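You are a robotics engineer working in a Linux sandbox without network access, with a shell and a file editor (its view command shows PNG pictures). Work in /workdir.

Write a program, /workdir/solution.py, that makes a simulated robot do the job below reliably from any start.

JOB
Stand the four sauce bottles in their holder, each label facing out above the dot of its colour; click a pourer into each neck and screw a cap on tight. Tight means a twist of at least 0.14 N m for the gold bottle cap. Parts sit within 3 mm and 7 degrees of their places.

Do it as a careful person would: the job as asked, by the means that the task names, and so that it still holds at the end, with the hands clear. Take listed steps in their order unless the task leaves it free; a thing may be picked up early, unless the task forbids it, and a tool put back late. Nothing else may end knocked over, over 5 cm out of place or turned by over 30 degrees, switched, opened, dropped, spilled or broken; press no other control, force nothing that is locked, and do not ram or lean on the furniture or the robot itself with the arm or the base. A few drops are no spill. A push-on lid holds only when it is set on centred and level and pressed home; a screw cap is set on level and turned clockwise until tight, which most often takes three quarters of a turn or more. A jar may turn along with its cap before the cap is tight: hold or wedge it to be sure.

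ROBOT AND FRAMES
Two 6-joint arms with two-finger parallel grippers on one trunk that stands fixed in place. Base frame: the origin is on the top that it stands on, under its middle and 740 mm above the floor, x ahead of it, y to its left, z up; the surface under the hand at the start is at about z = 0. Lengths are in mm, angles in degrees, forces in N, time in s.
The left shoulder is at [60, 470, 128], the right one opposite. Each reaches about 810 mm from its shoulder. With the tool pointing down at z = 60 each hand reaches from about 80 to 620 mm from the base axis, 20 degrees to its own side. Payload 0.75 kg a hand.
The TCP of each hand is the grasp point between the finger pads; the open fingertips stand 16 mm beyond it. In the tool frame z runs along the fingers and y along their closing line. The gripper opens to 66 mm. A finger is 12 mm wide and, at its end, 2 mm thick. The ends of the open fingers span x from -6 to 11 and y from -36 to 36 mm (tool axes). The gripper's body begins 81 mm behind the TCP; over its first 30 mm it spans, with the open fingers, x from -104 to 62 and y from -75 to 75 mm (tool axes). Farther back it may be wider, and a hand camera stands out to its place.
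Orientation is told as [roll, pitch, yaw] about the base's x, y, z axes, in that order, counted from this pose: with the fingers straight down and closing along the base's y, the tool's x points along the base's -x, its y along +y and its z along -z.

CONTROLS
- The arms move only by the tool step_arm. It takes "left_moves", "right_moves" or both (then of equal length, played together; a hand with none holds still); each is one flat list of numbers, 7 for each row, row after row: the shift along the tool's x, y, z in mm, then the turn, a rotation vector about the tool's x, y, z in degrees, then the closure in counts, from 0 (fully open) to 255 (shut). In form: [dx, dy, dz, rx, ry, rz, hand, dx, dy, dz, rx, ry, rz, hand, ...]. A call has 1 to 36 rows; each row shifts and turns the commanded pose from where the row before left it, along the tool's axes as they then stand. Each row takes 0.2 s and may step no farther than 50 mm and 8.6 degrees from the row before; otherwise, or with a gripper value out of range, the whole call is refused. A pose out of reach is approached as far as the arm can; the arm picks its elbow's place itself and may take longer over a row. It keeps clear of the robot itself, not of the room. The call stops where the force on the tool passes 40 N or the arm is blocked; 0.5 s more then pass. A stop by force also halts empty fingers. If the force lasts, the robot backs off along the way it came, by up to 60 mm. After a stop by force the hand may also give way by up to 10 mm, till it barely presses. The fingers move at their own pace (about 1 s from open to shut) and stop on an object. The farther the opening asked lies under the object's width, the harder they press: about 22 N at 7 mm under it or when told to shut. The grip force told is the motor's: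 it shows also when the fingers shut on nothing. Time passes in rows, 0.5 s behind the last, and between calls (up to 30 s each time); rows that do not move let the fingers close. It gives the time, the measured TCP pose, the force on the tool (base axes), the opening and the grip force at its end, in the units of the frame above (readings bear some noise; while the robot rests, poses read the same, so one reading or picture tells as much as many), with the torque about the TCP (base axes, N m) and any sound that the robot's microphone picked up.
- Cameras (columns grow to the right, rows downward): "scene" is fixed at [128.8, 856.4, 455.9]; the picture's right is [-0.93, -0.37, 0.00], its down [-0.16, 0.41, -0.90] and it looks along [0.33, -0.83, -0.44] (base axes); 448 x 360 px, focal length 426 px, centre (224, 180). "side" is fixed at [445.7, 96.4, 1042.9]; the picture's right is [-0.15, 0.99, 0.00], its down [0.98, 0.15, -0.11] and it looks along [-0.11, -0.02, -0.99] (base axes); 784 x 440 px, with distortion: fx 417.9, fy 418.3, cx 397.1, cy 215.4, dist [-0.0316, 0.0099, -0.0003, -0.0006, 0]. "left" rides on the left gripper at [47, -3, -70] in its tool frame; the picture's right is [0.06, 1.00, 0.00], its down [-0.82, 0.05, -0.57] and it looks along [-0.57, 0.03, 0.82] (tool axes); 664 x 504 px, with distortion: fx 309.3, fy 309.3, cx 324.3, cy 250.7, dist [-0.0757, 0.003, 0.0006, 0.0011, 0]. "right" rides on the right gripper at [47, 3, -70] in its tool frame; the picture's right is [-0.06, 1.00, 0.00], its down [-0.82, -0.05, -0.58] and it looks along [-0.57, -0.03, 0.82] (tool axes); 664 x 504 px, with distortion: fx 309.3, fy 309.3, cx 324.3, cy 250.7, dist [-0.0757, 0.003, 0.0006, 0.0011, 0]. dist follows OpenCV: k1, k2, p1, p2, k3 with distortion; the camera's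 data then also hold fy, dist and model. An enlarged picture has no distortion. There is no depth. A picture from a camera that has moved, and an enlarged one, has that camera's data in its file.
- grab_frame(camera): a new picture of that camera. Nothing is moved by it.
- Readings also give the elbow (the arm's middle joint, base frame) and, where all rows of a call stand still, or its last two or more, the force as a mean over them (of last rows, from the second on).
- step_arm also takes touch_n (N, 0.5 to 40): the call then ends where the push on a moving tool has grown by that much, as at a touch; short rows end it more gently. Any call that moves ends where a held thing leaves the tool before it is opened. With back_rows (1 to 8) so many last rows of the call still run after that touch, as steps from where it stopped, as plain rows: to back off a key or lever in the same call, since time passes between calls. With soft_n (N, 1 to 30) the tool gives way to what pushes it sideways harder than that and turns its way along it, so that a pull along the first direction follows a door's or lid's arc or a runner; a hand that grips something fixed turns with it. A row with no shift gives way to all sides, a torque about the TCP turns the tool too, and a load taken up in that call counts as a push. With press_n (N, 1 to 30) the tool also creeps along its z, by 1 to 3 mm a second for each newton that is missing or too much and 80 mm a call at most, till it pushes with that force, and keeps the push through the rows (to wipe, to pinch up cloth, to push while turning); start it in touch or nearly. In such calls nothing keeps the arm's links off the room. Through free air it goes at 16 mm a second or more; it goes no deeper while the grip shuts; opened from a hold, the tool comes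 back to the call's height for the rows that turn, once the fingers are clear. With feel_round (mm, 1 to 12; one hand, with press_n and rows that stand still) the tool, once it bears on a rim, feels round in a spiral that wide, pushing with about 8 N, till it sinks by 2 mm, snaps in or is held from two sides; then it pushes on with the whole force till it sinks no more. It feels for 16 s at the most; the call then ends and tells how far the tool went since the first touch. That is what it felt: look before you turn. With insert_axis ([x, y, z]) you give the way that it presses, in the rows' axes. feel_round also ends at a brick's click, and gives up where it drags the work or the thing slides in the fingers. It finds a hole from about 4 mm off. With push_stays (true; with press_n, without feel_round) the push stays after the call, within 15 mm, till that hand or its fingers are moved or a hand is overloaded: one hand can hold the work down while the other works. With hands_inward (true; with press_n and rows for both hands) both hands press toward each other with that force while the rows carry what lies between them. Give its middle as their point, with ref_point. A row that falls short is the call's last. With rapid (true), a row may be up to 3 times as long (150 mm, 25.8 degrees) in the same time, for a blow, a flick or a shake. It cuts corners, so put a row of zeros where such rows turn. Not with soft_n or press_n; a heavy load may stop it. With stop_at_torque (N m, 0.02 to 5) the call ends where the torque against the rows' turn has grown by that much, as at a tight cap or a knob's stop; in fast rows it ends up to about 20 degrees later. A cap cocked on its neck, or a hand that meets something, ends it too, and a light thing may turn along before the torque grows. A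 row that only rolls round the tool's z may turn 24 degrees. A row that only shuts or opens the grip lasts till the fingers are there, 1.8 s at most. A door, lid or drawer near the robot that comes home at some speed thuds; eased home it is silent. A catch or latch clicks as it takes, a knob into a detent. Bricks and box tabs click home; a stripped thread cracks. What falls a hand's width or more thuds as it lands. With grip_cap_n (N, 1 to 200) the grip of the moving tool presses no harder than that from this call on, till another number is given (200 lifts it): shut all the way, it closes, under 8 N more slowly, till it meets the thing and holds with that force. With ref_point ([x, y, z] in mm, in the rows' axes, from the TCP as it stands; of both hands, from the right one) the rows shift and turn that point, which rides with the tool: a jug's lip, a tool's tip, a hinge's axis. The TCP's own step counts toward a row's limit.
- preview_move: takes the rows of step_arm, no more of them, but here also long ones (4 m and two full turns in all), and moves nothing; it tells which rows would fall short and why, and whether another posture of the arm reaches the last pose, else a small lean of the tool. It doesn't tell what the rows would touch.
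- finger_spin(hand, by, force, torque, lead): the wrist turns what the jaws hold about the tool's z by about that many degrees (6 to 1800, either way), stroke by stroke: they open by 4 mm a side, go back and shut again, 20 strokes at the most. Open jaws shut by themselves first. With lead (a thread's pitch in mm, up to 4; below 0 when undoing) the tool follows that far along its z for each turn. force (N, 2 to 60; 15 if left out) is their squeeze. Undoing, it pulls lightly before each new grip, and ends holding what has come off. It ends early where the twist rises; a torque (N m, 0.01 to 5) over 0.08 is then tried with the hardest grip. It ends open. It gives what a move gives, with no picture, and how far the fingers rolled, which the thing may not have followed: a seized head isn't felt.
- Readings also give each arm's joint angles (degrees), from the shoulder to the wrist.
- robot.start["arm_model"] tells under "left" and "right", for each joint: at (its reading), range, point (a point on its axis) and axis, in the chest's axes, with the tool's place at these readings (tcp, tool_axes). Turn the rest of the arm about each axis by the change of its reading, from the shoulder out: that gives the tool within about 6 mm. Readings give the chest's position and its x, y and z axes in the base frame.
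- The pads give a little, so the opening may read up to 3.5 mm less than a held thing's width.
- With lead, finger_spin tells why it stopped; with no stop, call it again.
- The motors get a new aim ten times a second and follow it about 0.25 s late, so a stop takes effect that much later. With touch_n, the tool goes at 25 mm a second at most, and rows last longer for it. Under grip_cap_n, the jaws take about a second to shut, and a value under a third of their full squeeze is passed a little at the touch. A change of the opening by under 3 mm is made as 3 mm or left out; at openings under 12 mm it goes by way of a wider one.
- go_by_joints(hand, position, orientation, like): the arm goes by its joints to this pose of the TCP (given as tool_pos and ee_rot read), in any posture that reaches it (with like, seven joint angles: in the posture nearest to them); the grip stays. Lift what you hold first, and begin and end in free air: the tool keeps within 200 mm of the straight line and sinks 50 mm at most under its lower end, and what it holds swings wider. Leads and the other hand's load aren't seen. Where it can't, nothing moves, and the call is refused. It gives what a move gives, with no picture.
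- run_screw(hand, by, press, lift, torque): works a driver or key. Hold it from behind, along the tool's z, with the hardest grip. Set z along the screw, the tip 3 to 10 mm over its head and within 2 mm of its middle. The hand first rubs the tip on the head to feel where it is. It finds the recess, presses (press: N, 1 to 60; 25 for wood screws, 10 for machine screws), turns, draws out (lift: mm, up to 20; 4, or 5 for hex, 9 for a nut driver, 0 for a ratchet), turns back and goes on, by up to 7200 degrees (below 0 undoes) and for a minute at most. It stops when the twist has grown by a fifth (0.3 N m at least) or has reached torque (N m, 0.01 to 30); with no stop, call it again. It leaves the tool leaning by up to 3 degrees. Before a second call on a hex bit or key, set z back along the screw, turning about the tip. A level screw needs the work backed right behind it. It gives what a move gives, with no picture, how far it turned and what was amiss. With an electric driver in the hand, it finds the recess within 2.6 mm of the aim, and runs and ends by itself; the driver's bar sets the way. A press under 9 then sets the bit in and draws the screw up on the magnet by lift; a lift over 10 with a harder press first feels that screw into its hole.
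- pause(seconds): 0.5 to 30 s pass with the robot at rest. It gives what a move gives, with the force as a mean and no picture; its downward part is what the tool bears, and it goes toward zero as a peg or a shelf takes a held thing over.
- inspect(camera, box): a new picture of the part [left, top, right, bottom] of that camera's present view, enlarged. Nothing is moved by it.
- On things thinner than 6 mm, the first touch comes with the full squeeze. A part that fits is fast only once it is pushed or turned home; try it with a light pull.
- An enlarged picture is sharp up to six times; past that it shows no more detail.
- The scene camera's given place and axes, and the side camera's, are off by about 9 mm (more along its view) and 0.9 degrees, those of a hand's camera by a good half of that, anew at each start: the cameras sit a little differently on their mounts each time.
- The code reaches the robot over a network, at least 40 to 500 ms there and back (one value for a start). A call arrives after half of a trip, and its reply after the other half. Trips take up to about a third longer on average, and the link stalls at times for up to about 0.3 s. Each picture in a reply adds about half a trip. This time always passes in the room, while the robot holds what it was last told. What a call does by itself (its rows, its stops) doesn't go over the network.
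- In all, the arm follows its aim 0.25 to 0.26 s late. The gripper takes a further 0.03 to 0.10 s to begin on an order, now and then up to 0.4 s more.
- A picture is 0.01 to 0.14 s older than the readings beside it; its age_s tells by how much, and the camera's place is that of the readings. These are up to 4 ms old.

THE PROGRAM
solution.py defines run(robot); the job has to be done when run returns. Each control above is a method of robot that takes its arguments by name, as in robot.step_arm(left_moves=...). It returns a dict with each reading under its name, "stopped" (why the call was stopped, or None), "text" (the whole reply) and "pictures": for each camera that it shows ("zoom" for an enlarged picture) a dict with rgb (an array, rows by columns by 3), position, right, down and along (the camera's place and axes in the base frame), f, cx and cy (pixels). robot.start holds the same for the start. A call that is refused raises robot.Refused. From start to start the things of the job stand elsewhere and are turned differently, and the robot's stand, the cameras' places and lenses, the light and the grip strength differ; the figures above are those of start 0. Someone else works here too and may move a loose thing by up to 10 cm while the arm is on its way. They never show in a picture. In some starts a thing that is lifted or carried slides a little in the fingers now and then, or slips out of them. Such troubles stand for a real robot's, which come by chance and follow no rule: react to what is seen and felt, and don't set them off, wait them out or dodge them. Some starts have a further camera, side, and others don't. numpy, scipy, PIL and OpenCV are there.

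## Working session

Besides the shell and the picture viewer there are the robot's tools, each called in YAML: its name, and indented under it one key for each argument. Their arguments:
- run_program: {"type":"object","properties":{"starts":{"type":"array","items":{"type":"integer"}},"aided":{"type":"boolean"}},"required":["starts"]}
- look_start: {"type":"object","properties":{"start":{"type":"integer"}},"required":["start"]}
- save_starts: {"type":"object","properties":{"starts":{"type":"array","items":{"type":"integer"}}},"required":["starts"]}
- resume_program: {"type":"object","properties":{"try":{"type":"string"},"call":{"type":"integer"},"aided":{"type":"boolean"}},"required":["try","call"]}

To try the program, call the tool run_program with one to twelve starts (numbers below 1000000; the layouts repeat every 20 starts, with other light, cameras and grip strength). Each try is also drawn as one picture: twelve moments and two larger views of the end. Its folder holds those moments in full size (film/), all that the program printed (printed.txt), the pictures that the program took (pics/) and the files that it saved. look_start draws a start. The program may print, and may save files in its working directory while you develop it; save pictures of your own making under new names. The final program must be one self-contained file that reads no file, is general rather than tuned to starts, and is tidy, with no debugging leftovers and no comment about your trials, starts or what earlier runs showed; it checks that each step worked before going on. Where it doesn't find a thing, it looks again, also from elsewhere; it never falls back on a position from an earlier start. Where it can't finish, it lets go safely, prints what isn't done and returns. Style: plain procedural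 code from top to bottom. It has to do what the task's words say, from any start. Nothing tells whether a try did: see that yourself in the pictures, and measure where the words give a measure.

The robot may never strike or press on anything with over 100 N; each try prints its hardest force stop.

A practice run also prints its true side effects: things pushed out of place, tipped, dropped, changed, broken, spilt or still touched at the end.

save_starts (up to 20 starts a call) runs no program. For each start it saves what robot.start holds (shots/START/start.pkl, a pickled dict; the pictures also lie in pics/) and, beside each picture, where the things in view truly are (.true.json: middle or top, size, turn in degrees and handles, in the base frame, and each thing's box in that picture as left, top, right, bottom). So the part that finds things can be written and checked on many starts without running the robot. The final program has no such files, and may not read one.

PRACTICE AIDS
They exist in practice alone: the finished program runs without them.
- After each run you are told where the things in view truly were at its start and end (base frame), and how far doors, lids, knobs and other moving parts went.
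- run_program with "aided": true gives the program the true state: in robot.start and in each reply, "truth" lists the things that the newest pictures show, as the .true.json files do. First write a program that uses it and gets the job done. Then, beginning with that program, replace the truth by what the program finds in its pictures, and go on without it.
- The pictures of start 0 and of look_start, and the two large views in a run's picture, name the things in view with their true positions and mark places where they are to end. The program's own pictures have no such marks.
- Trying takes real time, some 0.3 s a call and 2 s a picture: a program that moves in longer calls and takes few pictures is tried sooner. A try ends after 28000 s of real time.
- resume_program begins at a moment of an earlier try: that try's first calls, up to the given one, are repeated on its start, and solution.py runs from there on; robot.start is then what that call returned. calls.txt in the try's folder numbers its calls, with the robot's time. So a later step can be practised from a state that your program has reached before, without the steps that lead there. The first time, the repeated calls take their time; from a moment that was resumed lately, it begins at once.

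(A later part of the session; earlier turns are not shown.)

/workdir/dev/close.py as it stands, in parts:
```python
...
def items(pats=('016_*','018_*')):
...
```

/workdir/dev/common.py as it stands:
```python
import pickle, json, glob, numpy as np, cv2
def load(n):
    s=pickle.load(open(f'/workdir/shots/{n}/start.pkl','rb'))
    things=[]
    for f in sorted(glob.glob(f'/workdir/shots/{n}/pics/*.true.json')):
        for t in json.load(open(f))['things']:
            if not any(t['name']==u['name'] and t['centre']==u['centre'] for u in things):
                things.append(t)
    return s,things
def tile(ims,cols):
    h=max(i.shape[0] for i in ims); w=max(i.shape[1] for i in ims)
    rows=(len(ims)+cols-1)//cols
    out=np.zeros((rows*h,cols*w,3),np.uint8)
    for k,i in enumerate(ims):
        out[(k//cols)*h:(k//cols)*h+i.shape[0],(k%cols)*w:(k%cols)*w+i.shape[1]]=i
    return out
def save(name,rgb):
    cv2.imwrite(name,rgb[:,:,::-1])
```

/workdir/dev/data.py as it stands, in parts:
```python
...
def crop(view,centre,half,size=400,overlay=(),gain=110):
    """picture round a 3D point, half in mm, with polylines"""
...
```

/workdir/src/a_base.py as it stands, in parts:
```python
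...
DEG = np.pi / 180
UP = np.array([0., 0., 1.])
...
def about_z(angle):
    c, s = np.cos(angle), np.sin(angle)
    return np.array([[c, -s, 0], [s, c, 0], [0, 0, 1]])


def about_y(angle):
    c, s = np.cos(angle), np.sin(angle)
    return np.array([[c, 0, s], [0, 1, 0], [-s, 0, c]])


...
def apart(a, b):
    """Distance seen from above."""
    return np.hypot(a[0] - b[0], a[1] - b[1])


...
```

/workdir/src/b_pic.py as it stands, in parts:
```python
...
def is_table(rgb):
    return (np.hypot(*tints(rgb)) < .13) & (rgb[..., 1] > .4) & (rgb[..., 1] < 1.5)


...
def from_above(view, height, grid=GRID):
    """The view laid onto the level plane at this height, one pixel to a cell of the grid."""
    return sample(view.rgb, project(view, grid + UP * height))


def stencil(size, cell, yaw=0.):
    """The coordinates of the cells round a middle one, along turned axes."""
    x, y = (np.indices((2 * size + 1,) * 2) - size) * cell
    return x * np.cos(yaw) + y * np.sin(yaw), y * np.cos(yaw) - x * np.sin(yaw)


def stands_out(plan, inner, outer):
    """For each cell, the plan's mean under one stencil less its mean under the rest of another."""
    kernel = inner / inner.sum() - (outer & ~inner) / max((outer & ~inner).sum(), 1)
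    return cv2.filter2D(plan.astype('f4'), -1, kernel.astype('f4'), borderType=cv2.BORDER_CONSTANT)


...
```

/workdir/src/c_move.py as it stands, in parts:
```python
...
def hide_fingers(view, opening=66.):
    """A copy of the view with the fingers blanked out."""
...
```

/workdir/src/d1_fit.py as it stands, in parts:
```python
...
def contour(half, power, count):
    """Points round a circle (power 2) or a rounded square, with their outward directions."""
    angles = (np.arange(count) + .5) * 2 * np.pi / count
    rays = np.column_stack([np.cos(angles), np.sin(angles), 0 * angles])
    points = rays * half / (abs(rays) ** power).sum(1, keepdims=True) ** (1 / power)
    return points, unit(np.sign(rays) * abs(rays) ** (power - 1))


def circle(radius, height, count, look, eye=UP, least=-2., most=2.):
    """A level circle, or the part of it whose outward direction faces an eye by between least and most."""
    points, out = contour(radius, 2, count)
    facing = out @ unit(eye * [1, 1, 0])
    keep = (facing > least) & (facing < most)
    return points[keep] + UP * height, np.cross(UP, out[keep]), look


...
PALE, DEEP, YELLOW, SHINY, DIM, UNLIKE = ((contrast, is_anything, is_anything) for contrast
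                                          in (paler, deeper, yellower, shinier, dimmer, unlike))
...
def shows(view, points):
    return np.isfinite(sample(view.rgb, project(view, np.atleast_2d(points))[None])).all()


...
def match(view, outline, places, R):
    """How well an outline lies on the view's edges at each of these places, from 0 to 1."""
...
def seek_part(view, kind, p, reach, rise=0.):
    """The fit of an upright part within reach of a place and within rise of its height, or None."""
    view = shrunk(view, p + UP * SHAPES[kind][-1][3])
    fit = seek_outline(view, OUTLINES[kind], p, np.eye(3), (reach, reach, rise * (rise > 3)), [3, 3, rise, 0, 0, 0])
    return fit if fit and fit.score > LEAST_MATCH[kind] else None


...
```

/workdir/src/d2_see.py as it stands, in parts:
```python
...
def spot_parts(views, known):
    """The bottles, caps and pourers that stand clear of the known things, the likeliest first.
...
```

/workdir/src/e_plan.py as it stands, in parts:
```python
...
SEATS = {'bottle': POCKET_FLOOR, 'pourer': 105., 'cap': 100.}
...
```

```bash
cd /workdir && cat > dev/v_drop.py <<'EOF'
exec(open('/workdir/dev/data.py').read())
def load(k):
    job,views,scans,drops=pickle.load(open(f'/tmp/drop_019_start{k}.pkl','rb'))
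    for v in views: v.rgb=v.rgb.astype('f4')
    return job,views,scans,drops
EOF
cat > /tmp/a.py <<'EOF'
exec(open('/workdir/dev/v_drop.py').read())
job,views,scans,drops=load(0)
print(scans,drops[:3],len(views))
print([v.n for v in views])
v=views[-1]
for t in v.truth: print(t.raw)
EOF
python3 /tmp/a.py; grep -h -E "DROPPED|trouble" runs/019_*/say.txt | cut -c1-150
```

```text
[295, 321] [(65, 'pourer'), (85, 'pourer'), (104, 'pourer')] 93
[65, 67, 70, 72, 74, 85, 87, 89, 91, 93, 104, 106, 109, 111, 113, 120, 122, 124, 126, 128, 130, 133, 135, 137, 139, 141, 143, 146, 148, 150, 152, 154, 156, 159, 161, 163, 165, 167, 169, 171, 173, 184, 186, 188, 191, 193, 208, 210, 213, 216, 218, 230, 232, 234, 237, 239, 250, 252, 254, 257, 259, 269, 271, 273, 277, 279, 290, 292, 295, 298, 300, 302, 304, 306, 308, 311, 313, 315, 317, 319, 321, 324, 326, 328, 330, 332, 334, 337, 339, 341, 343, 345, 347]
{'name': 'oak bottle holder', 'centre': [279.0, 167.0, 16.0], 'size': [310.0, 74.0, 32.0], 'yaw': 5.0, 'tilt': 0, 'foot_top_z': [0.0, 32.0]}
{'name': 'chocolate sauce bottle', 'centre': [446.0, 423.0, 22.0], 'size': [43.0, 43.0, 104.0], 'yaw': 157.0, 'tilt': 90, 'foot_top_z': [0.0, 43.0]}
{'name': 'raspberry sauce bottle', 'centre': [415.0, 331.0, 52.0], 'size': [43.0, 43.0, 104.0], 'yaw': 150.0, 'tilt': 0, 'foot_top_z': [0.0, 104.0]}
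{'name': 'lemon sauce bottle', 'centre': [343.0, -327.0, 52.0], 'size': [43.0, 43.0, 104.0], 'yaw': -65.0, 'tilt': 0, 'foot_top_z': [0.0, 104.0]}
{'name': 'blueberry sauce bottle', 'centre': [668.0, 256.0, 52.0], 'size': [43.0, 43.0, 104.0], 'yaw': -114.0, 'tilt': 0, 'foot_top_z': [0.0, 104.0]}
{'name': 'white pourer', 'centre': [203.0, 404.0, 12.0], 'size': [26.0, 26.0, 23.0], 'yaw': -167.0, 'tilt': 0, 'foot_top_z': [0.0, 23.0]}
{'name': 'white pourer', 'centre': [447.0, 587.0, 11.0], 'size': [26.0, 26.0, 23.0], 'yaw': 174.0, 'tilt': 117, 'foot_top_z': [-6.0, 28.0]}
{'name': 'white pourer', 'centre': [547.0, 431.0, 12.0], 'size': [26.0, 26.0, 23.0], 'yaw': 127.0, 'tilt': 180, 'foot_top_z': [0.0, 23.0]}
{'name': 'white pourer', 'centre': [207.0, 281.0, 11.0], 'size': [26.0, 26.0, 23.0], 'yaw': -61.0, 'tilt': 117, 'foot_top_z': [-10.0, 32.0]}
{'name': 'gold bottle cap', 'centre': [316.0, 299.0, 16.0], 'size': [33.0, 33.0, 32.0], 'yaw': 176.0, 'tilt': 180, 'foot_top_z': [0.0, 32.0]}
{'name': 'gold bottle cap', 'centre': [330.0, -519.0, 17.0], 'size': [33.0, 33.0, 32.0], 'yaw': 173.0, 'tilt': 90, 'foot_top_z': [-4.0, 37.0]}
{'name': 'gold bottle cap', 'centre': [429.0, -12.0, 17.0], 'size': [33.0, 33.0, 32.0], 'yaw': -50.0, 'tilt': 90, 'foot_top_z': [-3.0, 36.0]}
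{'name': 'gold bottle cap', 'centre': [380.0, -53.0, 16.0], 'size': [33.0, 33.0, 32.0], 'yaw': 43.0, 'tilt': 180, 'foot_top_z': [0.0, 32.0]}
65 DROPPED pourer from 89.50 0.00 [495. 395.   0.] -> [481.92 223.97   0.  ] tilt 0 yaw 14.00
85 DROPPED pourer from 114.64 50.00 [480. 410.   0.] -> [542.92 431.97   0.  ] tilt 180 yaw 127.00
104 DROPPED pourer from 120.53 0.00 [300. 305.   0.] -> [202.92 281.97 -10.  ] tilt 117 yaw -61.00
115 trouble the fingers missed a pourer
184 DROPPED cap from 113.23 0.00 [ 345. -400.    0.] -> [ 325.92 -518.03   -4.  ] tilt 90 yaw 173.00
208 DROPPED cap from 76.86 25.00 [300. 305.   0.] -> [311.92 299.97   0.  ] tilt 180 yaw 176.00
230 DROPPED cap from 109.54 25.00 [ 330. -100.    0.] -> [371.92 -57.03   0.  ] tilt 180 yaw 28.00
250 DROPPED cap from 126.76 25.00 [ 300. -160.    0.] -> [375.92 -52.03   0.  ] tilt 180 yaw 43.00
269 DROPPED bottle from 91.01 50.00 [ 345. -325.    0.] -> [ 338.92 -326.03    0.  ] tilt 0 yaw -65.00
290 DROPPED bottle from 105.56 35.00 [495. 410.   0.] -> [441.92 423.97   0.  ] tilt 90 yaw 157.00
60 DROPPED pourer from 92.98 25.00 [345. 305.   0.] -> [351.42 358.94  -8.  ] tilt 117 yaw -85.00
80 DROPPED pourer from 80.64 50.00 [375. 290.   0.] -> [329.42 319.94  -9.  ] tilt 63 yaw -48.00
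100 DROPPED pourer from 77.84 50.00 [465. 335.   0.] -> [466.42 305.94  -8.  ] tilt 63 yaw -42.00
121 DROPPED pourer from 95.00 0.00 [390. 290.   0.] -> [315.42 295.94   0.  ] tilt 0 yaw 85.00
142 DROPPED cap from 121.38 25.00 [ 480. -355.    0.] -> [ 553.42 -344.06    0.  ] tilt 180 yaw -6.00
161 DROPPED cap from 105.34 50.00 [ 420. -310.    0.] -> [ 312.42 -335.06    0.  ] tilt 0 yaw 0.00
180 DROPPED cap from 121.72 25.00 [ 270. -160.    0.] -> [ 283.42 -130.06   -4.  ] tilt 90 yaw 11.00
200 DROPPED cap from 120.71 50.00 [ 345. -220.    0.] -> [ 309.42 -191.06    0.  ] tilt 180 yaw 103.00
218 DROPPED bottle from 120.47 50.00 [390. 290.   0.] -> [321.42 319.94   0.  ] tilt 90 yaw 163.00
237 DROPPED bottle from 73.30 50.00 [255.  50.   0.] -> [256.42  52.94   0.  ] tilt 0 yaw 33.00
62 DROPPED pourer from 104.88 0.00 [210. 260.   0.] -> [259.03 170.99   0.  ] tilt 0 yaw -166.00
86 DROPPED pourer from 119.30 50.00 [225. 260.   0.] -> [186.03 293.99  -8.  ] tilt 117 yaw -121.00
106 DROPPED pourer from 116.05 25.00 [465. 245.   0.] -> [446.03 309.99  -9.  ] tilt 117 yaw -27.00
127 DROPPED cap from 70.70 25.00 [ 285. -175.    0.] -> [ 349.03 -121.01   -3.  ] tilt 90 yaw -51.00
146 DROPPED cap from 129.80 50.00 [ 390. -400.    0.] -> [ 321.03 -419.01    0.  ] tilt 180 yaw 67.00
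171 DROPPED cap from 107.83 0.00 [240. 245.   0.] -> [202.03 205.99   0.  ] tilt 180 yaw -21.00
189 DROPPED bottle from 121.86 50.00 [480. 410.   0.] -> [485.03 408.99   0.  ] tilt 0 yaw 2.00
211 DROPPED bottle from 104.10 35.00 [ 435. -370.    0.] -> [ 366.03 -323.01    0.  ] tilt 90 yaw -9.00
60 DROPPED pourer from 75.08 25.00 [270. 185.   0.] -> [295.22 298.33   0.  ] tilt 0 yaw -70.00
79 DROPPED pourer from 113.54 0.00 [345. 395.   0.] -> [247.22 358.33   0.  ] tilt 0 yaw 90.00
98 DROPPED pourer from 110.80 50.00 [345. 410.   0.] -> [299.22 429.33  -9.  ] tilt 63 yaw -91.00
118 DROPPED cap from 76.10 25.00 [ 345. -385.    0.] -> [ 427.22 -360.67   -4.  ] tilt 90 yaw -75.00
139 DROPPED cap from 100.53 50.00 [ 330. -415.    0.] -> [ 249.22 -418.67   -3.  ] tilt 90 yaw 93.00
160 DROPPED cap from 74.89 25.00 [ 300. -325.    0.] -> [ 345.22 -259.67   -4.  ] tilt 90 yaw -33.00
180 DROPPED cap from 75.63 25.00 [ 405. -160.    0.] -> [ 414.22 -149.67    0.  ] tilt 180 yaw -5.00
193 trouble the left arm was stopped: stopped in row 7 (left hand): the held thing left the tool; the commanded pose is now the measured one
235 DROPPED bottle from 123.66 35.00 [495. 410.   0.] -> [454.22 414.33   0.  ] tilt 90 yaw -130.00
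254 DROPPED bottle from 82.13 50.00 [ 345. -385.    0.] -> [ 341.22 -388.67    0.  ] tilt 0 yaw -77.00
59 DROPPED pourer from 126.66 50.00 [360. 395.   0.] -> [388.09 384.59  -7.  ] tilt 117 yaw 143.00
81 DROPPED pourer from 117.53 50.00 [465. 305.   0.] -> [476.09 308.59   0.  ] tilt 0 yaw -180.00
101 DROPPED pourer from 114.65 0.00 [300. 215.   0.] -> [340.09 258.59  -6.  ] tilt 117 yaw 136.00
121 DROPPED cap from 83.70 0.00 [ 240. -160.    0.] -> [ 242.09 -161.41    0.  ] tilt 0 yaw 125.00
139 DROPPED cap from 114.77 50.00 [ 345. -265.    0.] -> [ 269.09 -176.41   -3.  ] tilt 90 yaw -121.00
158 DROPPED cap from 116.89 25.00 [ 330. -310.    0.] -> [ 389.09 -272.41    0.  ] tilt 180 yaw -147.00
176 DROPPED bottle from 79.10 50.00 [ 480. -385.    0.] -> [ 479.09 -384.41    0.  ] tilt 0 yaw -71.00
197 DROPPED bottle from 122.66 50.00 [315. 110.   0.] -> [275.09 171.59   0.  ] tilt 90 yaw 122.00
60 DROPPED pourer from 119.23 0.00 [360. 395.   0.] -> [441.81 319.51   0.  ] tilt 0 yaw 42.00
78 DROPPED pourer from 125.04 50.00 [360. 380.   0.] -> [249.81 364.51   0.  ] tilt 0 yaw 27.00
97 DROPPED pourer from 87.44 25.00 [375. 410.   0.] -> [358.81 437.51  -9.  ] tilt 117 yaw 51.00
116 DROPPED pourer from 96.33 25.00 [435. 215.   0.] -> [394.81 241.51  -7.  ] tilt 63 yaw 135.00
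137 DROPPED cap from 111.29 25.00 [ 300. -310.    0.] -> [ 391.81 -253.49   -6.  ] tilt 90 yaw -58.00
157 DROPPED cap from 88.10 0.00 [ 435. -415.    0.] -> [ 438.81 -411.49   -6.  ] tilt 90 yaw 16.00
177 DROPPED cap from 104.50 25.00 [ 240. -250.    0.] -> [ 291.81 -202.49    0.  ] tilt 180 yaw -129.00
197 DROPPED cap from 114.56 25.00 [ 315. -355.    0.] -> [ 378.81 -315.49    0.  ] tilt 180 yaw -120.00
218 DROPPED bottle from 102.93 35.00 [ 390. -145.    0.] -> [322.81 -97.49   0.  ] tilt 90 yaw -89.00
239 DROPPED bottle from 108.25 50.00 [345. 335.   0.] -> [285.81 353.51   0.  ] tilt 90 yaw -106.00
```

```bash
cd /workdir && cat > /tmp/a.py <<'EOF'
exec(open('/workdir/dev/v_drop.py').read())
ims={'cap':[],'pourer':[],'bottle':[]}
for k in (0,3,9,14,18,36):
    job,views,scans,drops=load(k)
    S=[v for v in views if scans[0]<=v.n<scans[1]]
    tr={}
    for v in S:
        for t in v.truth: tr[(t.kind,tuple(t.raw['centre']))]=t
    for t in tr.values():
        if t.kind not in ims: continue
        c=np.r_[t.p[:2],t.raw['centre'][2]]
        vs=sorted([v for v in S if shows(v,c)],key=lambda v:apart(v.p,c))[:2]
        if t.kind=='bottle' and t.tilt==0: continue
        for v in vs[:2]:
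            im=crop(v,c,{'cap':35,'pourer':28,'bottle':75}[t.kind],size=130)
            cv2.putText(im,'%d t%d'%(k,t.tilt),(2,12),0,.4,(255,255,255),1); ims[t.kind].append(im)
for kind in ims: save(f'/workdir/view/f_{kind}.png',tile(ims[kind],10 if kind!='bottle' else 6))
EOF
python3 /tmp/a.py
```

```text
(no output)
```

View /workdir/view/f_cap.png

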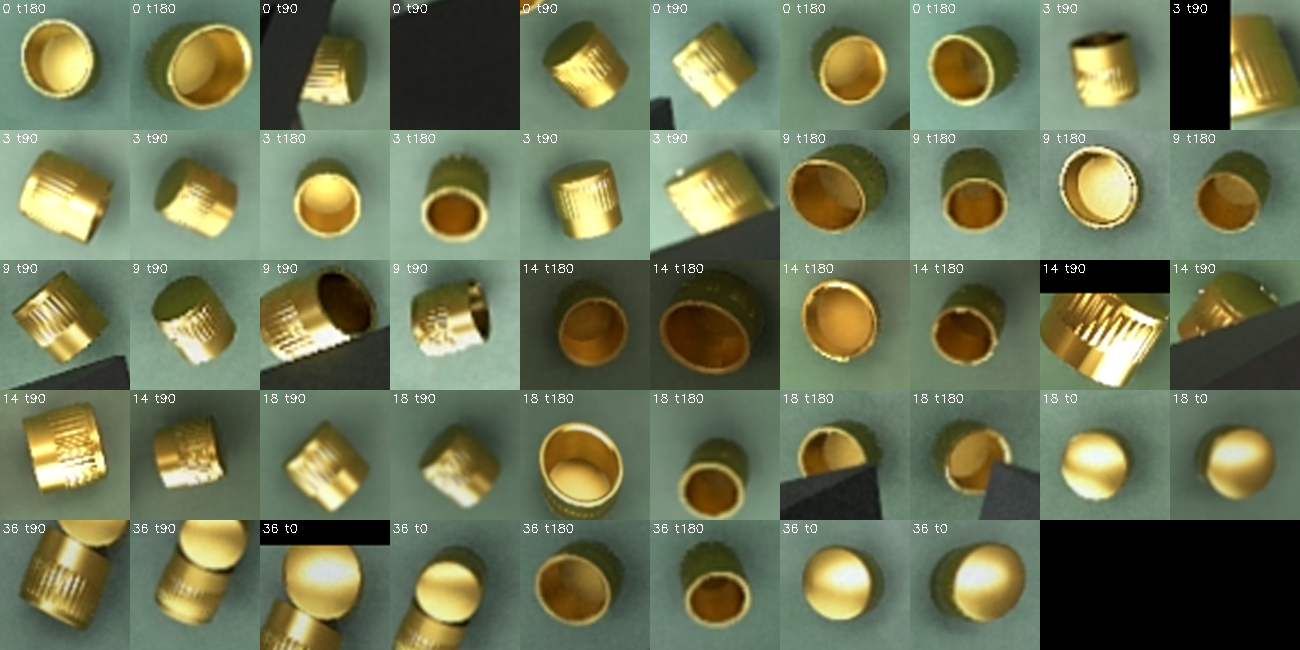

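View /workdir/view/f_pourer.png

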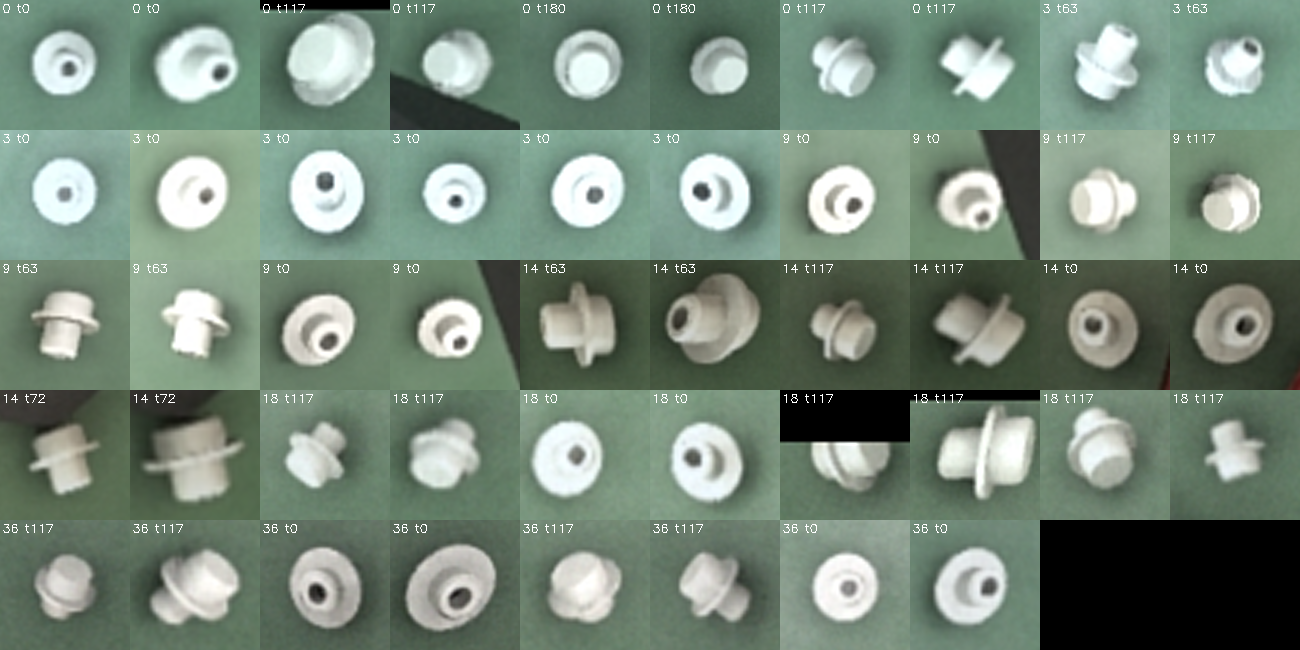

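View /workdir/view/f_bottle.png

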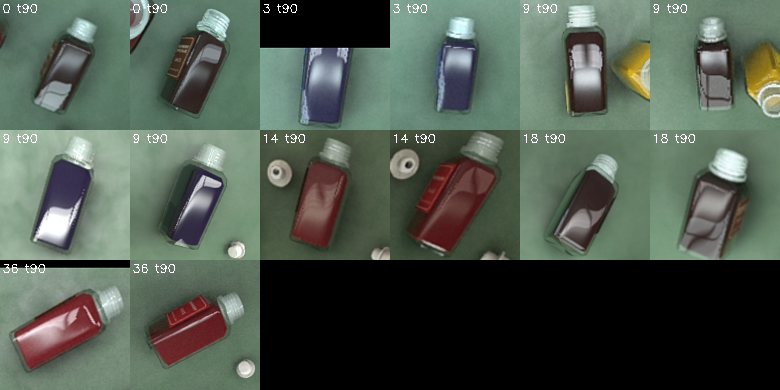

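```bash
cd /workdir && grep -H -E "left the tool|slipped" runs/01[3-9]_*/say.txt | cut -c1-260; echo; sed -n '/^10[4-9] /,/^13[0-9] /p' runs/019_start0/say.txt | cut -c1-220 | head -30; echo; sed -n '/^180 /,/^23[0-9] /p' runs/019_start3/say.txt | cut -c1-260 | head -30
```

```text
runs/015_start3/say.txt:566   step {} roll 5 foot [449.46 290.39 161.03] tq 0.02 w 0.00 stopped in row 10 (left hand): the held thing left the tool; the commanded pose is now the measured one
runs/015_start3/say.txt:566 TROUBLE the left arm was stopped: stopped in row 10 (left hand): the held thing left the tool; the commanded pose is now the measured one 0.98 [56 0.66]
runs/018_start36/say.txt:142   step {} roll -94 foot [104.93 256.72 144.46] tq 0.04 w 0.00 stopped in row 9 (left hand): the held thing left the tool; the commanded pose is now the measured one
runs/018_start36/say.txt:142 TROUBLE the left arm was stopped: stopped in row 9 (left hand): the held thing left the tool; the commanded pose is now the measured one 0.96 [69 0.84]
runs/018_start9/say.txt:107   step {} roll 82 foot [583.72 361.43  76.38] tq 0.01 w 0.00 stopped in row 7 (left hand): the held thing left the tool; the commanded pose is now the measured one
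runs/018_start9/say.txt:107 TROUBLE the left arm was stopped: stopped in row 7 (left hand): the held thing left the tool; the commanded pose is now the measured one 0.86 [60 0.71]
runs/018_start9/say.txt:142   step {} roll -9 foot [579.12 362.19 111.87] tq 0.02 w 0.00 stopped in row 8 (left hand): the held thing left the tool; the commanded pose is now the measured one
runs/018_start9/say.txt:142 TROUBLE the left arm was stopped: stopped in row 8 (left hand): the held thing left the tool; the commanded pose is now the measured one 0.88 [59 0.69]
runs/019_start3/say.txt:193   step {} roll -23 foot [385.17 152.33  87.41] tq -0.04 w 0.00 stopped in row 7 (left hand): the held thing left the tool; the commanded pose is now the measured one
runs/019_start3/say.txt:193 trouble the left arm was stopped: stopped in row 7 (left hand): the held thing left the tool; the commanded pose is now the measured one

104 DROPPED pourer from 120.53 0.00 [300. 305.   0.] -> [202.92 281.97 -10.  ] tilt 117 yaw -61.00
109 PICK pourer left [198.67 404.44  -0.  ] lean 0 cost 5
111   locate pourer [197.49 404.57   0.  ] 1.00 err [-1.4 -0.4  0. ] tilt 0
113   locate pourer [197.65 404.31   0.14] 1.00 err [-1.3 -0.7  0.1] tilt 0
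114   trim [  0.25  -0.23 -15.44] 0
115 trouble the fingers missed a pourer
115   let go at [197.5  404.04  16.68] [0.30 0.10 6.60]
169 stock p(0,0) s(60,470) s(60,-470) h(275,168) l(552,2) b(410,331) b(378,41) b(664,256) b(420,-206) p(198,405) c(277,-246) c(308,-62) c(471,55) c(378,-50)
169 PICK cap right [377.82 -50.34  -0.  ] lean 0 cost 3
171   locate cap [378.53 -49.12   0.  ] 0.95 err [ 1.6 -0.1  0. ] tilt 0
173   locate cap [378.49 -48.36   0.32] 0.89 err [1.6 0.7 0.3] tilt 0
174   trim [-0.26 -0.25  0.46] 0
175   closed 31.20 22.00
179   step {} roll -1 foot [ 344.63 -398.    112.06] tq 0.03 w 66.00 heard: thud
184 DROPPED cap from 113.23 0.00 [ 345. -400.    0.] -> [ 325.92 -518.03   -4.  ] tilt 90 yaw 173.00
188 PICK cap left [470.96  54.5    0.  ] lean 0 cost 4
191   locate cap [470.76  53.8    0.  ] 0.94 err [ 0.8 -1.2  0. ] tilt 0
193   locate cap [470.54  54.5   -0.29] 0.90 err [ 0.6 -0.5 -0.3] tilt 0
198   trim [-0.08 -0.37  1.8 ] 4
199   closed 31.60 21.80
208 DROPPED cap from 76.86 25.00 [300. 305.   0.] -> [311.92 299.97   0.  ] tilt 180 yaw 176.00
213 PICK cap right [307.82 -62.07  -0.  ] lean 0 cost 3
216   locate cap [308.54 -60.17   0.  ] 0.94 err [1.6 0.9 0. ] tilt 0
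218   locate cap [308.14 -60.22   0.58] 0.90 err [1.2 0.8 0.6] tilt 0
220   trim [0.98 0.29 1.49] 1
221   closed 31.90 21.50
230 DROPPED cap from 109.54 25.00 [ 330. -100.    0.] -> [371.92 -57.03   0.  ] tilt 180 yaw 28.00
234 PICK cap right [ 276.65 -246.12    0.  ] lean 0 cost 2
237   locate cap [ 277.48 -245.42    0.  ] 0.94 err [ 2.6 -0.4  0. ] tilt 0
239   locate cap [ 278.11 -245.12   -1.11] 0.85 err [ 3.2 -0.1 -1.1] tilt 0

180 DROPPED cap from 75.63 25.00 [ 405. -160.    0.] -> [ 414.22 -149.67    0.  ] tilt 180 yaw -5.00
184 PICK bottle left [386.47 152.63   0.  ] lean 0 cost 2
188   locate bottle [386.84 152.55   0.  ] 0.98 err [-0.4  0.2  0. ] tilt 0 dyaw -0
190   locate bottle [386.31 152.72   2.7 ] 0.98 err [-0.9  0.4  2.7] tilt 0 dyaw -2
191   trim [0.06 0.14 0.95] 0
192   closed 42.60 27.50
193   step {} roll -23 foot [385.17 152.33  87.41] tq -0.04 w 0.00 stopped in row 7 (left hand): the held thing left the tool; the commanded pose is now the measured one
193 trouble the left arm was stopped: stopped in row 7 (left hand): the held thing left the tool; the commanded pose is now the measured one
193   let go at [385.17 152.33  87.41] [0.00 1.40 -0.50]
220 stock p(0,0) s(60,470) s(60,-470) h(274,-61) l(516,-22) b(445,297) b(383,154) b(421,-268) b(417,-4) p(246,359) p(164,83) p(335,225) p(299,436) c(416,-149) c(348,-259) c(251,-417) c(429,-359)
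220 PICK bottle left [445.35 297.5    0.  ] lean 0 cost 12
223   locate bottle [446.42 296.25   0.  ] 0.99 err [-0.8  0.9  0. ] tilt 0 dyaw -0
225   locate bottle [445.67 296.29   3.93] 0.99 err [-1.5  1.   3.9] tilt 0 dyaw -0
226   trim [-0.17  0.23  0.27] 0
227   closed 42.60 26.50
231   step {} roll -14 foot [532.   411.58 132.65] tq -0.03 w 65.50 heard: thud
```

```bash
cd /workdir && grep -E "PICK|left the tool" runs/015_start3/say.txt | cut -c1-150 | head -30; python3 - <<'EOF'
import pickle,numpy as np
C=pickle.load(open('/workdir/runs/019_start0/calls.pkl','rb'))
for c in C:
    if c[0] in (112,114,115):
        print(c[0],c[1],np.round(np.array(c[2].get('left_moves')).reshape(-1,7),1).tolist()); print(c[3]['text'][:900]); print()
EOF
```

```text
65 PICK bottle right [ 420.02 -267.4    -0.  ] lean 0 cost 4
89 PICK bottle left [447.18 298.78   0.  ] lean 0 cost 4
131 PICK bottle left [447.11 291.17   0.  ] lean 0 cost 4
173 PICK bottle left [447.75 292.25   0.  ] lean 0 cost 4
215 PICK bottle left [450.11 289.37   0.  ] lean 0 cost 4
257 PICK bottle left [448.56 292.41   0.  ] lean 0 cost 4
300 PICK bottle left [448.18 290.56   0.  ] lean 0 cost 4
342 PICK bottle left [446.79 292.31   0.  ] lean 0 cost 4
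385 PICK bottle left [447.61 291.12   0.  ] lean 0 cost 4
427 PICK bottle left [450.38 292.08   0.  ] lean 0 cost 4
469 PICK bottle left [448.59 291.2    0.  ] lean 0 cost 4
511 PICK bottle left [447.51 291.22   0.  ] lean 0 cost 4
553 PICK bottle left [448.13 293.42   0.  ] lean 0 cost 4
566   step {} roll 5 foot [449.46 290.39 161.03] tq 0.02 w 0.00 stopped in row 10 (left hand): the held thing left the tool; the commanded pose is now
566 TROUBLE the left arm was stopped: stopped in row 10 (left hand): the held thing left the tool; the commanded pose is now the measured one 0.98 [56
681 PICK bottle right [416.92  -4.23   0.  ] lean 7 cost 3
698 PICK bottle right [ 417.17 -202.57    0.  ] lean 0 cost 3
112 step_arm [[0.3, 0.4, 8.2, -0.2, 0.1, 0.2, 123.6], [0.9, -0.2, 16.4, -0.1, 0.1, -0.2, 123.6], [1.0, -0.6, 16.3, -0.0, 0.0, -0.1, 123.6], [0.9, -0.5, 16.4, -0.0, 0.0, -0.0, 123.6], [0.9, -0.5, 16.3, -0.0, 0.0, -0.0, 123.6], [0.6, -0.3, 8.2, -0.0, 0.0, -0.0, 123.6], [0.0, 0.0, 0.0, 0.0, 0.0, 0.0, 123.6], [0.0, 0.0, 0.0, 0.0, 0.0, 0.0, 123.6]]
clock: 233.6
left_tool_pos: [203.4, 399.4, 56.8]
left_ee_rot: [0.6, -1.9, -59.1]
left_force: [-1.4, -0.3, 6.3]
left_mean force: [-0.64, -0.26, 5.81]
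left_ft_torque: [0.15, 0.33, 0.01]
left_grip_width: 33.6
left_grasp_force: 0.0
left_joint angles: [25.5, -30.4, 0.0, 152.7, 0.7, 55.8, -33.9]
left_elbow: [-30.9, 512.9, 416.9]
right_tool_pos: [326.6, -479.7, 300.2]
right_ee_rot: [-0.1, -0.4, 0.0]
right_force: [-0.1, -0.1, -0.1]
right_mean force: [-0.02, -0.05, -0.11]
right_ft_torque: [-0.04, -0.02, 0.0]
right_grip_width: 66.0
right_grasp_force: 0.1
right_joint angles: [-2.0, -16.2, 0.0, 93.3, -0.1, 102.6, -2.1]
right_elbow: [33.1, -469.1, 433.2]
left joints allow a turn about the tool's z of: [140.0, -210.0]
chest position: [-0.1, 0.1, 128.0]
chest axes: [[1.0, 0.0, 0.0], [0.0, 1.0, 0.0], [0.0, 0.0, 1.0]]

114 step_arm [[0.1, 0.0, 4.6, -0.0, -0.0, -0.0, 123.6], [0.4, -0.2, 9.3, -0.0, -0.0, -0.0, 123.6], [0.1, -0.1, 9.3, -0.0, 0.0, -0.0, 123.6], [0.2, -0.1, 4.6, -0.0, 0.0, -0.0, 123.6], [0.0, 0.0, 0.0, 0.0, 0.0, 0.0, 123.6], [0.0, 0.0, 0.0, 0.0, 0.0, 0.0, 123.6]]
clock: 235.2
left_tool_pos: [203.5, 399.2, 44.2]
left_ee_rot: [0.6, -1.9, -59.0]
left_force: [-0.5, 1.6, 5.5]
left_ft_torque: [0.14, 0.32, -0.05]
left_grip_width: 33.6
left_grasp_force: 0.1
left_joint angles: [25.6, -28.1, 0.0, 154.2, 0.6, 52.1, -33.9]
left_elbow: [-20.0, 508.2, 421.2]
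left hand out of reach, approached as far as the arm can: row 3 (row 3: the arm would meet the robot's body; short by 10.0 mm and 0.0 degrees)
right_tool_pos: [326.6, -479.7, 300.2]
right_ee_rot: [-0.1, -0.4, 0.0]
right_force: [-0.3, 0.9, 0.6]
right_ft_torque: [0.05, 0.02, 0.0]
right_grip_width: 66.0
right_grasp_force: 0.1
right_joint angles: [-2.0, -16.2, 0.0, 93.3, -0.1, 102.6, -2.1]
right_elbow: [33.1, -469.1, 433.2]
left joints allow a turn about the tool's z of: [0.0, -70.0]
chest position: [-0.1, 0.1, 128.0]
chest axes: [[1.0, 0.0, 0.0], [0.0, 1.0, 0.0], [0.0, 0.0, 1.0]]

115 step_arm [[0.0, 0.0, 0.0, 0.0, 0.0, 0.0, 255.0], [0.0, 0.0, 0.0, 0.0, 0.0, 0.0, 255.0]]
clock: 236.7
left_tool_pos: [203.3, 399.3, 43.8]
left_ee_rot: [0.6, -1.9, -59.0]
left_force: [0.3, 0.1, 6.6]
left_mean force: [-0.47, 0.54, 6.51]
left_ft_torque: [0.16, 0.31, 0.03]
left_grip_width: 0.0
left_grasp_force: 17.1
left_joint angles: [25.6, -28.1, 0.0, 154.3, 0.6, 52.0, -33.9]
left_elbow: [-20.0, 508.2, 421.2]
right_tool_pos: [326.6, -479.7, 300.2]
right_ee_rot: [-0.1, -0.4, 0.0]
right_force: [-0.2, 0.4, -1.4]
right_mean force: [0.19, 0.05, 0.01]
right_ft_torque: [0.02, -0.01, -0.02]
right_grip_width: 66.0
right_grasp_force: 0.1
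right_joint angles: [-2.0, -16.2, 0.0, 93.3, -0.1, 102.6, -2.1]
right_elbow: [33.1, -469.1, 433.2]
left joints allow a turn about the tool's z of: [140.0, -210.0]
chest position: [-0.1, 0.1, 128.0]
chest axes: [[1.0, 0.0, 0.0], [0.0, 1.0, 0.0], [0.0, 0.0, 1.0]]
```

```bash
cd /workdir && cat > /tmp/b.py <<'EOF'
exec(open('/workdir/dev/v_drop.py').read())
def hollow(eye): return [circle(13.6, 32, 40, DIM)]
rows=[]
for k in (0,3,9,14,18,36):
    job,views,scans,drops=load(k)
    known=[t for t in job.things if t.kind not in SEATS]
    for a,b in ((scans[0],scans[1]),(scans[1],9999)):
        S=[hide_fingers(v) for v in views if a<=v.n<b]
        tr={}
        for v in S:
            for t in v.truth: tr[(t.kind,tuple(t.raw['centre']))]=t
        found=spot_parts(S,known)
        out=[]
        for f in found:
            t=min((t for t in tr.values() if t.kind in SEATS),key=lambda t:apart(t.p,f.p))
            s=''
            if f.kind=='cap':
                top=f.p+32*UP
                vs=sorted((v for v in S if shows(v,top)),key=lambda v:apart(v.p,top))[:3]
                s=' h'+'/'.join('%.2f'%(lambda q:match(v,hollow,q.p[None],np.eye(3))[0] if q else np.nan)(seek_part(v,'cap',f.p,5)) for v in vs)
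            if t.tilt or t.kind!=f.kind or apart(t.p,f.p)>6 or f.kind=='cap': out.append('%s~%s t%d d%.0f s%.2f%s'%(f.kind,t.kind,t.tilt,apart(t.p,f.p),f.score,s))
        miss=[(t.kind,t.p[:2].round().tolist()) for t in tr.values() if t.kind in SEATS and t.tilt==0 and not any(apart(f.p,t.p)<8 for f in found)]
        print(k,'; '.join(out),'MISSED',miss)
EOF
python3 /tmp/b.py
```

```text
0 cap~cap t180 d3 s0.93 h0.45/0.57/0.67; cap~cap t180 d1 s0.90 h0.62/1.00/0.81; cap~cap t90 d0 s0.73 h-0.27/-0.29/-0.17; bottle~bottle t90 d16 s0.16 MISSED []
0 cap~cap t180 d2 s0.94 h0.79/1.00/0.79; cap~cap t180 d1 s0.91 h0.33/0.57/0.87; cap~cap t90 d2 s0.76 h-0.27/-0.32/-0.37; bottle~cap t90 d4 s0.17 MISSED []
3 cap~cap t180 d3 s0.95 h0.62/0.77/1.00; pourer~pourer t63 d6 s0.59; cap~cap t90 d2 s0.54 h-0.44; cap~cap t90 d3 s0.47 h-0.25/-0.46/-0.31; cap~cap t90 d4 s0.43 h-0.20/-0.38/-0.32; bottle~bottle t90 d8 s0.16 MISSED []
3 cap~cap t180 d2 s0.93 h0.43/0.79/0.91; cap~cap t90 d3 s0.49 h-0.23/-0.25/-0.32; cap~cap t90 d2 s0.43 h-0.28/-0.05/-0.13; cap~cap t90 d2 s0.43 h-0.31/-0.03/-0.31; pourer~pourer t63 d3 s0.39; bottle~bottle t90 d34 s0.11; bottle~pourer t63 d203 s0.10 MISSED []
9 cap~cap t180 d5 s0.94 h0.58/0.59/0.80; cap~cap t180 d3 s0.77 h0.31/0.48/0.96; cap~cap t90 d4 s0.60 h-0.07/-0.07/-0.28; cap~cap t90 d7 s0.53 h-0.36/0.02; bottle~bottle t90 d10 s0.12 MISSED []
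9 cap~cap t180 d5 s0.91 h0.36/0.29/0.36; cap~cap t180 d4 s0.80 h0.16/0.63/0.83; cap~cap t90 d3 s0.46 h-0.22/-0.26/-0.19; pourer~pourer t63 d5 s0.43; cap~cap t90 d3 s0.43 h-0.28/-0.12 MISSED []
14 cap~cap t180 d4 s0.95 h0.42/0.99/0.24; cap~cap t180 d2 s0.87 h0.54/0.92/0.86; pourer~pourer t72 d5 s0.69; cap~cap t90 d1 s0.66 h-0.27/-0.40/-0.16; cap~cap t90 d5 s0.56 h0.04/-0.06/0.01 MISSED []
14 cap~cap t180 d1 s1.00 h0.12/0.48/0.99; cap~cap t180 d4 s0.86 h0.26/0.70/0.67; cap~cap t90 d3 s0.70 h-0.23/-0.13/-0.07; cap~cap t90 d2 s0.69 h-0.01/-0.10/0.12; pourer~pourer t71 d12 s0.50; bottle~bottle t90 d20 s0.32 MISSED []
18 bottle~bottle t0 d9 s0.99; pourer~pourer t0 d6 s0.93; cap~cap t180 d9 s0.91 h0.22/0.66/0.97; cap~cap t180 d3 s0.89 h0.66/0.84; cap~cap t0 d5 s0.56 h-0.46/-0.33/-0.25; cap~cap t90 d5 s0.51 h-0.31/-0.41/-0.18 MISSED [('bottle', [481.0, -268.0])]
18 pourer~pourer t0 d7 s0.95; cap~cap t180 d3 s0.95 h0.56/0.40/0.91; cap~cap t180 d10 s0.93 h0.40/0.49; bottle~bottle t0 d9 s0.76; cap~cap t0 d5 s0.59 h-0.46/-0.31/-0.23; cap~cap t90 d9 s0.37 h-0.26/-0.28/-0.24 MISSED [('bottle', [481.0, -268.0])]
36 cap~cap t180 d3 s0.91 h0.60/0.96/0.85; cap~cap t90 d2 s0.59 h-0.34/-0.46/-0.46; cap~cap t0 d0 s0.57 h-0.48/-0.31/-0.37; bottle~pourer t0 d309 s0.11 MISSED [('cap', [241.0, -159.0])]
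36 cap~cap t180 d1 s0.93 h0.21/0.29/0.82; cap~cap t0 d1 s0.52 h-0.41/-0.36/0.30; cap~cap t0 d1 s0.40 h-0.45/-0.10/-0.48; cap~cap t90 d3 s0.40 h-0.15/-0.42/-0.26; bottle~pourer t117 d234 s0.14; bottle~pourer t117 d241 s0.14; bottle~pourer t117 d228 s0.12 MISSED []
```

```bash
cd /workdir && cat > /tmp/fall.py <<'EOF'
# Each part as a stack of round or square sections about its middle: half width, power, bottom, top.
BODIES = {'bottle': [(19, 6, -47, 24), (13, 2, 37, 52)], 'cap': [(16.3, 2, -16, 16)],
          'pourer': [(9.2, 2, -11.5, -2.5), (13, 2, -2.5, -.5), (5.9, 2, -.5, 11.5)]}
# The tilts in degrees at which each part can rest, and the height of its middle then.
RESTS = {'bottle': {0: 52., 90: 21.5}, 'cap': {0: 16., 90: 16.3, 180: 16.}, 'pourer': {0: 11.5, 63: 12.5, 117: 11., 180: 11.5}}

def silhouette(kind, R, eye, cell):
    mask = np.zeros((61, 61), 'u1')
    for half, power, low, high in BODIES[kind]:
        ring = contour(half, power, 24)[0]
        points = np.vstack([ring + UP * low, ring + UP * high]) @ R.T
        flat = eye + (points - eye) * eye[2] / (eye[2] - points[:, 2:])
        cv2.fillConvexPoly(mask, cv2.convexHull((16 * (flat[:, 1::-1] / cell + 30)).astype('i4')), 1, shift=4)
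    return mask

def seek_rest(views, kind, p, reach, poses):
    cell = {'bottle':2.6,'cap':1.1,'pourer':.8}[kind]
    size = int(reach / cell)
    x, y = stencil(30 + size, cell)
    grid = np.dstack([p[0] + x, p[1] + y, 0 * x])
    best = {}
    for tilt, yaws in poses:
        height = RESTS[kind][tilt]
        plans = [from_above(view, height, grid) for view in views]
        plans = [np.where(np.isfinite(plan[..., 1]), ~is_table(plan), .5) for plan in plans]
        for yaw in yaws:
            score = 0
            for view, plan in zip(views, plans):
                inner = silhouette(kind, about_z(yaw) @ about_y(tilt * DEG), view.p - np.r_[p[:2], height], cell)
                score = score + stands_out(plan, inner > 0, cv2.dilate(inner, np.ones((9, 9), 'u1')) > 0)[30:-30, 30:-30] / len(views)
            if score.max() > best.get(tilt, (-1,))[0]:
                best[tilt] = score.max(), grid[30:-30, 30:-30].reshape(-1, 3)[score.argmax()], yaw
    return best
EOF
cat > /tmp/b.py <<'EOF'
exec(open('/workdir/dev/v_drop.py').read())
exec(open('/tmp/fall.py').read())
import time
for k in (0,3,9,14,18,36):
    job,views,scans,drops=load(k)
    for a,b in ((scans[0],scans[1]),):
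        S=[hide_fingers(v) for v in views if a<=v.n<b]
        tr={}
        for v in S:
            for t in v.truth: tr[(t.kind,tuple(t.raw['centre']))]=t
        for t in sorted(tr.values(),key=lambda t:(t.kind,t.tilt)):
            if t.kind not in SEATS: continue
            c=np.r_[t.p[:2],t.raw['centre'][2]]
            vs=sorted([v for v in S if shows(v,c)],key=lambda v:apart(v.p,c))[:4]
            if not vs: continue
            t0=time.time()
            best=seek_rest(vs,t.kind,c,12,[(tilt,[t.yaw] if tilt in (0,180) else np.arange(0,360,10)*DEG) for tilt in RESTS[t.kind]])
            bt=max(best,key=lambda q:best[q][0])
            print(k,t.kind,t.tilt,'->',bt,'OK' if bt==t.tilt else '??',' '.join('%d:%.2f'%(q,v[0]) for q,v in best.items()),'d %.0f'%apart(best[bt][1],c),'yaw %.0f vs %.0f'%(best[bt][2]/DEG,t.yaw/DEG) if t.tilt%180 else '',len(vs))
EOF
python3 /tmp/b.py
```

```text
0 bottle 0 -> 0 OK 0:0.82 90:0.40 d 0  4
0 bottle 0 -> 0 OK 0:0.80 90:0.55 d 0  3
0 bottle 0 -> 0 OK 0:0.52 90:0.45 d 3  4
0 bottle 90 -> 90 OK 0:0.36 90:0.75 d 0 yaw 160 vs 157 4
0 cap 90 -> 90 OK 0:0.72 90:0.86 180:0.72 d 1 yaw 40 vs -50 4
0 cap 180 -> 0 ?? 0:0.83 90:0.77 180:0.83 d 2  4
0 cap 180 -> 0 ?? 0:0.81 90:0.70 180:0.81 d 0  4
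0 pourer 0 -> 180 ?? 0:0.87 63:0.87 117:0.88 180:0.93 d 1  2
0 pourer 117 -> 117 OK 0:0.79 63:0.87 117:0.89 180:0.88 d 4 yaw 90 vs 174 2
0 pourer 117 -> 117 OK 0:0.76 63:0.81 117:0.83 180:0.77 d 2 yaw 240 vs -61 3
0 pourer 180 -> 180 OK 0:0.72 63:0.75 117:0.77 180:0.80 d 1  4
3 bottle 0 -> 0 OK 0:0.65 90:0.43 d 0  4
3 bottle 0 -> 0 OK 0:0.85 90:0.46 d 0  4
3 bottle 0 -> 0 OK 0:0.79 90:0.50 d 0  3
3 bottle 90 -> 90 OK 0:0.47 90:0.67 d 0 yaw 180 vs -130 4
3 cap 90 -> 90 OK 0:0.56 90:0.65 180:0.56 d 2 yaw 0 vs 93 2
3 cap 90 -> 90 OK 0:0.67 90:0.84 180:0.67 d 2 yaw 60 vs -33 4
3 cap 90 -> 90 OK 0:0.66 90:0.73 180:0.66 d 2 yaw 20 vs -75 4
3 cap 180 -> 0 ?? 0:0.76 90:0.67 180:0.76 d 1  4
3 pourer 0 -> 0 OK 0:0.87 63:0.77 117:0.77 180:0.81 d 1  4
3 pourer 0 -> 180 ?? 0:0.86 63:0.82 117:0.81 180:0.87 d 2  4
3 pourer 0 -> 180 ?? 0:0.86 63:0.85 117:0.84 180:0.93 d 2  4
3 pourer 63 -> 63 OK 0:0.70 63:0.84 117:0.74 180:0.79 d 2 yaw 160 vs -91 3
9 bottle 0 -> 0 OK 0:0.76 90:0.45 d 0  4
9 bottle 0 -> 0 OK 0:0.68 90:0.42 d 4  4
9 bottle 90 -> 90 OK 0:0.47 90:0.76 d 5 yaw 180 vs -89 3
9 bottle 90 -> 90 OK 0:0.37 90:0.80 d 4 yaw 160 vs -106 4
9 cap 90 -> 90 OK 0:0.66 90:0.81 180:0.66 d 3 yaw 30 vs -58 4
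9 cap 90 -> 90 OK 0:0.76 90:0.87 180:0.76 d 5 yaw 110 vs 16 2
9 cap 180 -> 0 ?? 0:0.90 90:0.77 180:0.90 d 3  3
9 cap 180 -> 0 ?? 0:0.90 90:0.80 180:0.90 d 2  3
9 pourer 0 -> 0 OK 0:0.96 63:0.91 117:0.92 180:0.95 d 3  1
9 pourer 0 -> 0 OK 0:0.81 63:0.80 117:0.79 180:0.77 d 3  4
9 pourer 63 -> 63 OK 0:0.69 63:0.83 117:0.72 180:0.75 d 1 yaw 350 vs 135 4
9 pourer 117 -> 117 OK 0:0.84 63:0.84 117:0.86 180:0.82 d 3 yaw 100 vs 51 4
14 bottle 0 -> 0 OK 0:0.71 90:0.36 d 0  4
14 bottle 0 -> 0 OK 0:0.74 90:0.43 d 3  4
14 bottle 0 -> 0 OK 0:0.72 90:0.40 d 4  3
14 bottle 90 -> 90 OK 0:0.36 90:0.75 d 0 yaw 160 vs 163 4
14 cap 90 -> 90 OK 0:0.48 90:0.64 180:0.48 d 3 yaw 130 vs 38 4
14 cap 90 -> 90 OK 0:0.61 90:0.76 180:0.61 d 3 yaw 100 vs 11 4
14 cap 180 -> 90 ?? 0:0.58 90:0.60 180:0.58 d 2  4
14 cap 180 -> 0 ?? 0:0.73 90:0.71 180:0.73 d 3  4
14 pourer 0 -> 0 OK 0:0.79 63:0.73 117:0.74 180:0.78 d 0  4
14 pourer 63 -> 63 OK 0:0.62 63:0.69 117:0.64 180:0.66 d 3 yaw 270 vs -42 4
14 pourer 72 -> 63 ?? 0:0.60 63:0.73 117:0.66 180:0.63 d 3 yaw 10 vs 162 2
14 pourer 117 -> 180 ?? 0:0.64 63:0.73 117:0.73 180:0.76 d 2 yaw 150 vs 150 4
18 bottle 0 -> 0 OK 0:0.79 90:0.44 d 3  4
18 bottle 0 -> 0 OK 0:0.75 90:0.49 d 8  4
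18 bottle 0 -> 0 OK 0:0.81 90:0.46 d 3  4
18 bottle 90 -> 90 OK 0:0.33 90:0.80 d 10 yaw 150 vs -9 4
18 cap 0 -> 0 OK 0:0.84 90:0.79 180:0.84 d 3  4
18 cap 90 -> 90 OK 0:0.59 90:0.84 180:0.59 d 6 yaw 40 vs -51 4
18 cap 180 -> 0 ?? 0:0.78 90:0.71 180:0.78 d 11  3
18 cap 180 -> 0 ?? 0:0.82 90:0.82 180:0.82 d 1  2
18 pourer 0 -> 0 OK 0:0.80 63:0.75 117:0.75 180:0.79 d 4  3
18 pourer 117 -> 117 OK 0:0.65 63:0.68 117:0.71 180:0.70 d 4 yaw 140 vs -121 4
18 pourer 117 -> 117 OK 0:0.70 63:0.70 117:0.77 180:0.72 d 2 yaw 290 vs -27 4
18 pourer 117 -> 117 OK 0:0.75 63:0.76 117:0.81 180:0.79 d 4 yaw 200 vs -172 4
36 bottle 0 -> 0 OK 0:0.73 90:0.42 d 3  3
36 bottle 0 -> 0 OK 0:0.87 90:0.50 d 3  2
36 bottle 0 -> 0 OK 0:0.76 90:0.52 d 3  3
36 bottle 90 -> 90 OK 0:0.37 90:0.80 d 3 yaw 120 vs 122 4
36 cap 0 -> 0 OK 0:0.57 90:0.55 180:0.57 d 1  3
36 cap 0 -> 0 OK 0:0.90 90:0.85 180:0.90 d 1  3
36 cap 90 -> 90 OK 0:0.58 90:0.66 180:0.58 d 1 yaw 150 vs -121 3
36 cap 180 -> 0 ?? 0:0.84 90:0.69 180:0.84 d 2  4
36 pourer 0 -> 0 OK 0:0.90 63:0.83 117:0.85 180:0.86 d 2  4
36 pourer 0 -> 0 OK 0:0.89 63:0.73 117:0.75 180:0.79 d 1  3
36 pourer 117 -> 117 OK 0:0.81 63:0.82 117:0.88 180:0.81 d 3 yaw 340 vs 143 4
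36 pourer 117 -> 117 OK 0:0.84 63:0.83 117:0.88 180:0.83 d 2 yaw 50 vs 136 4
```

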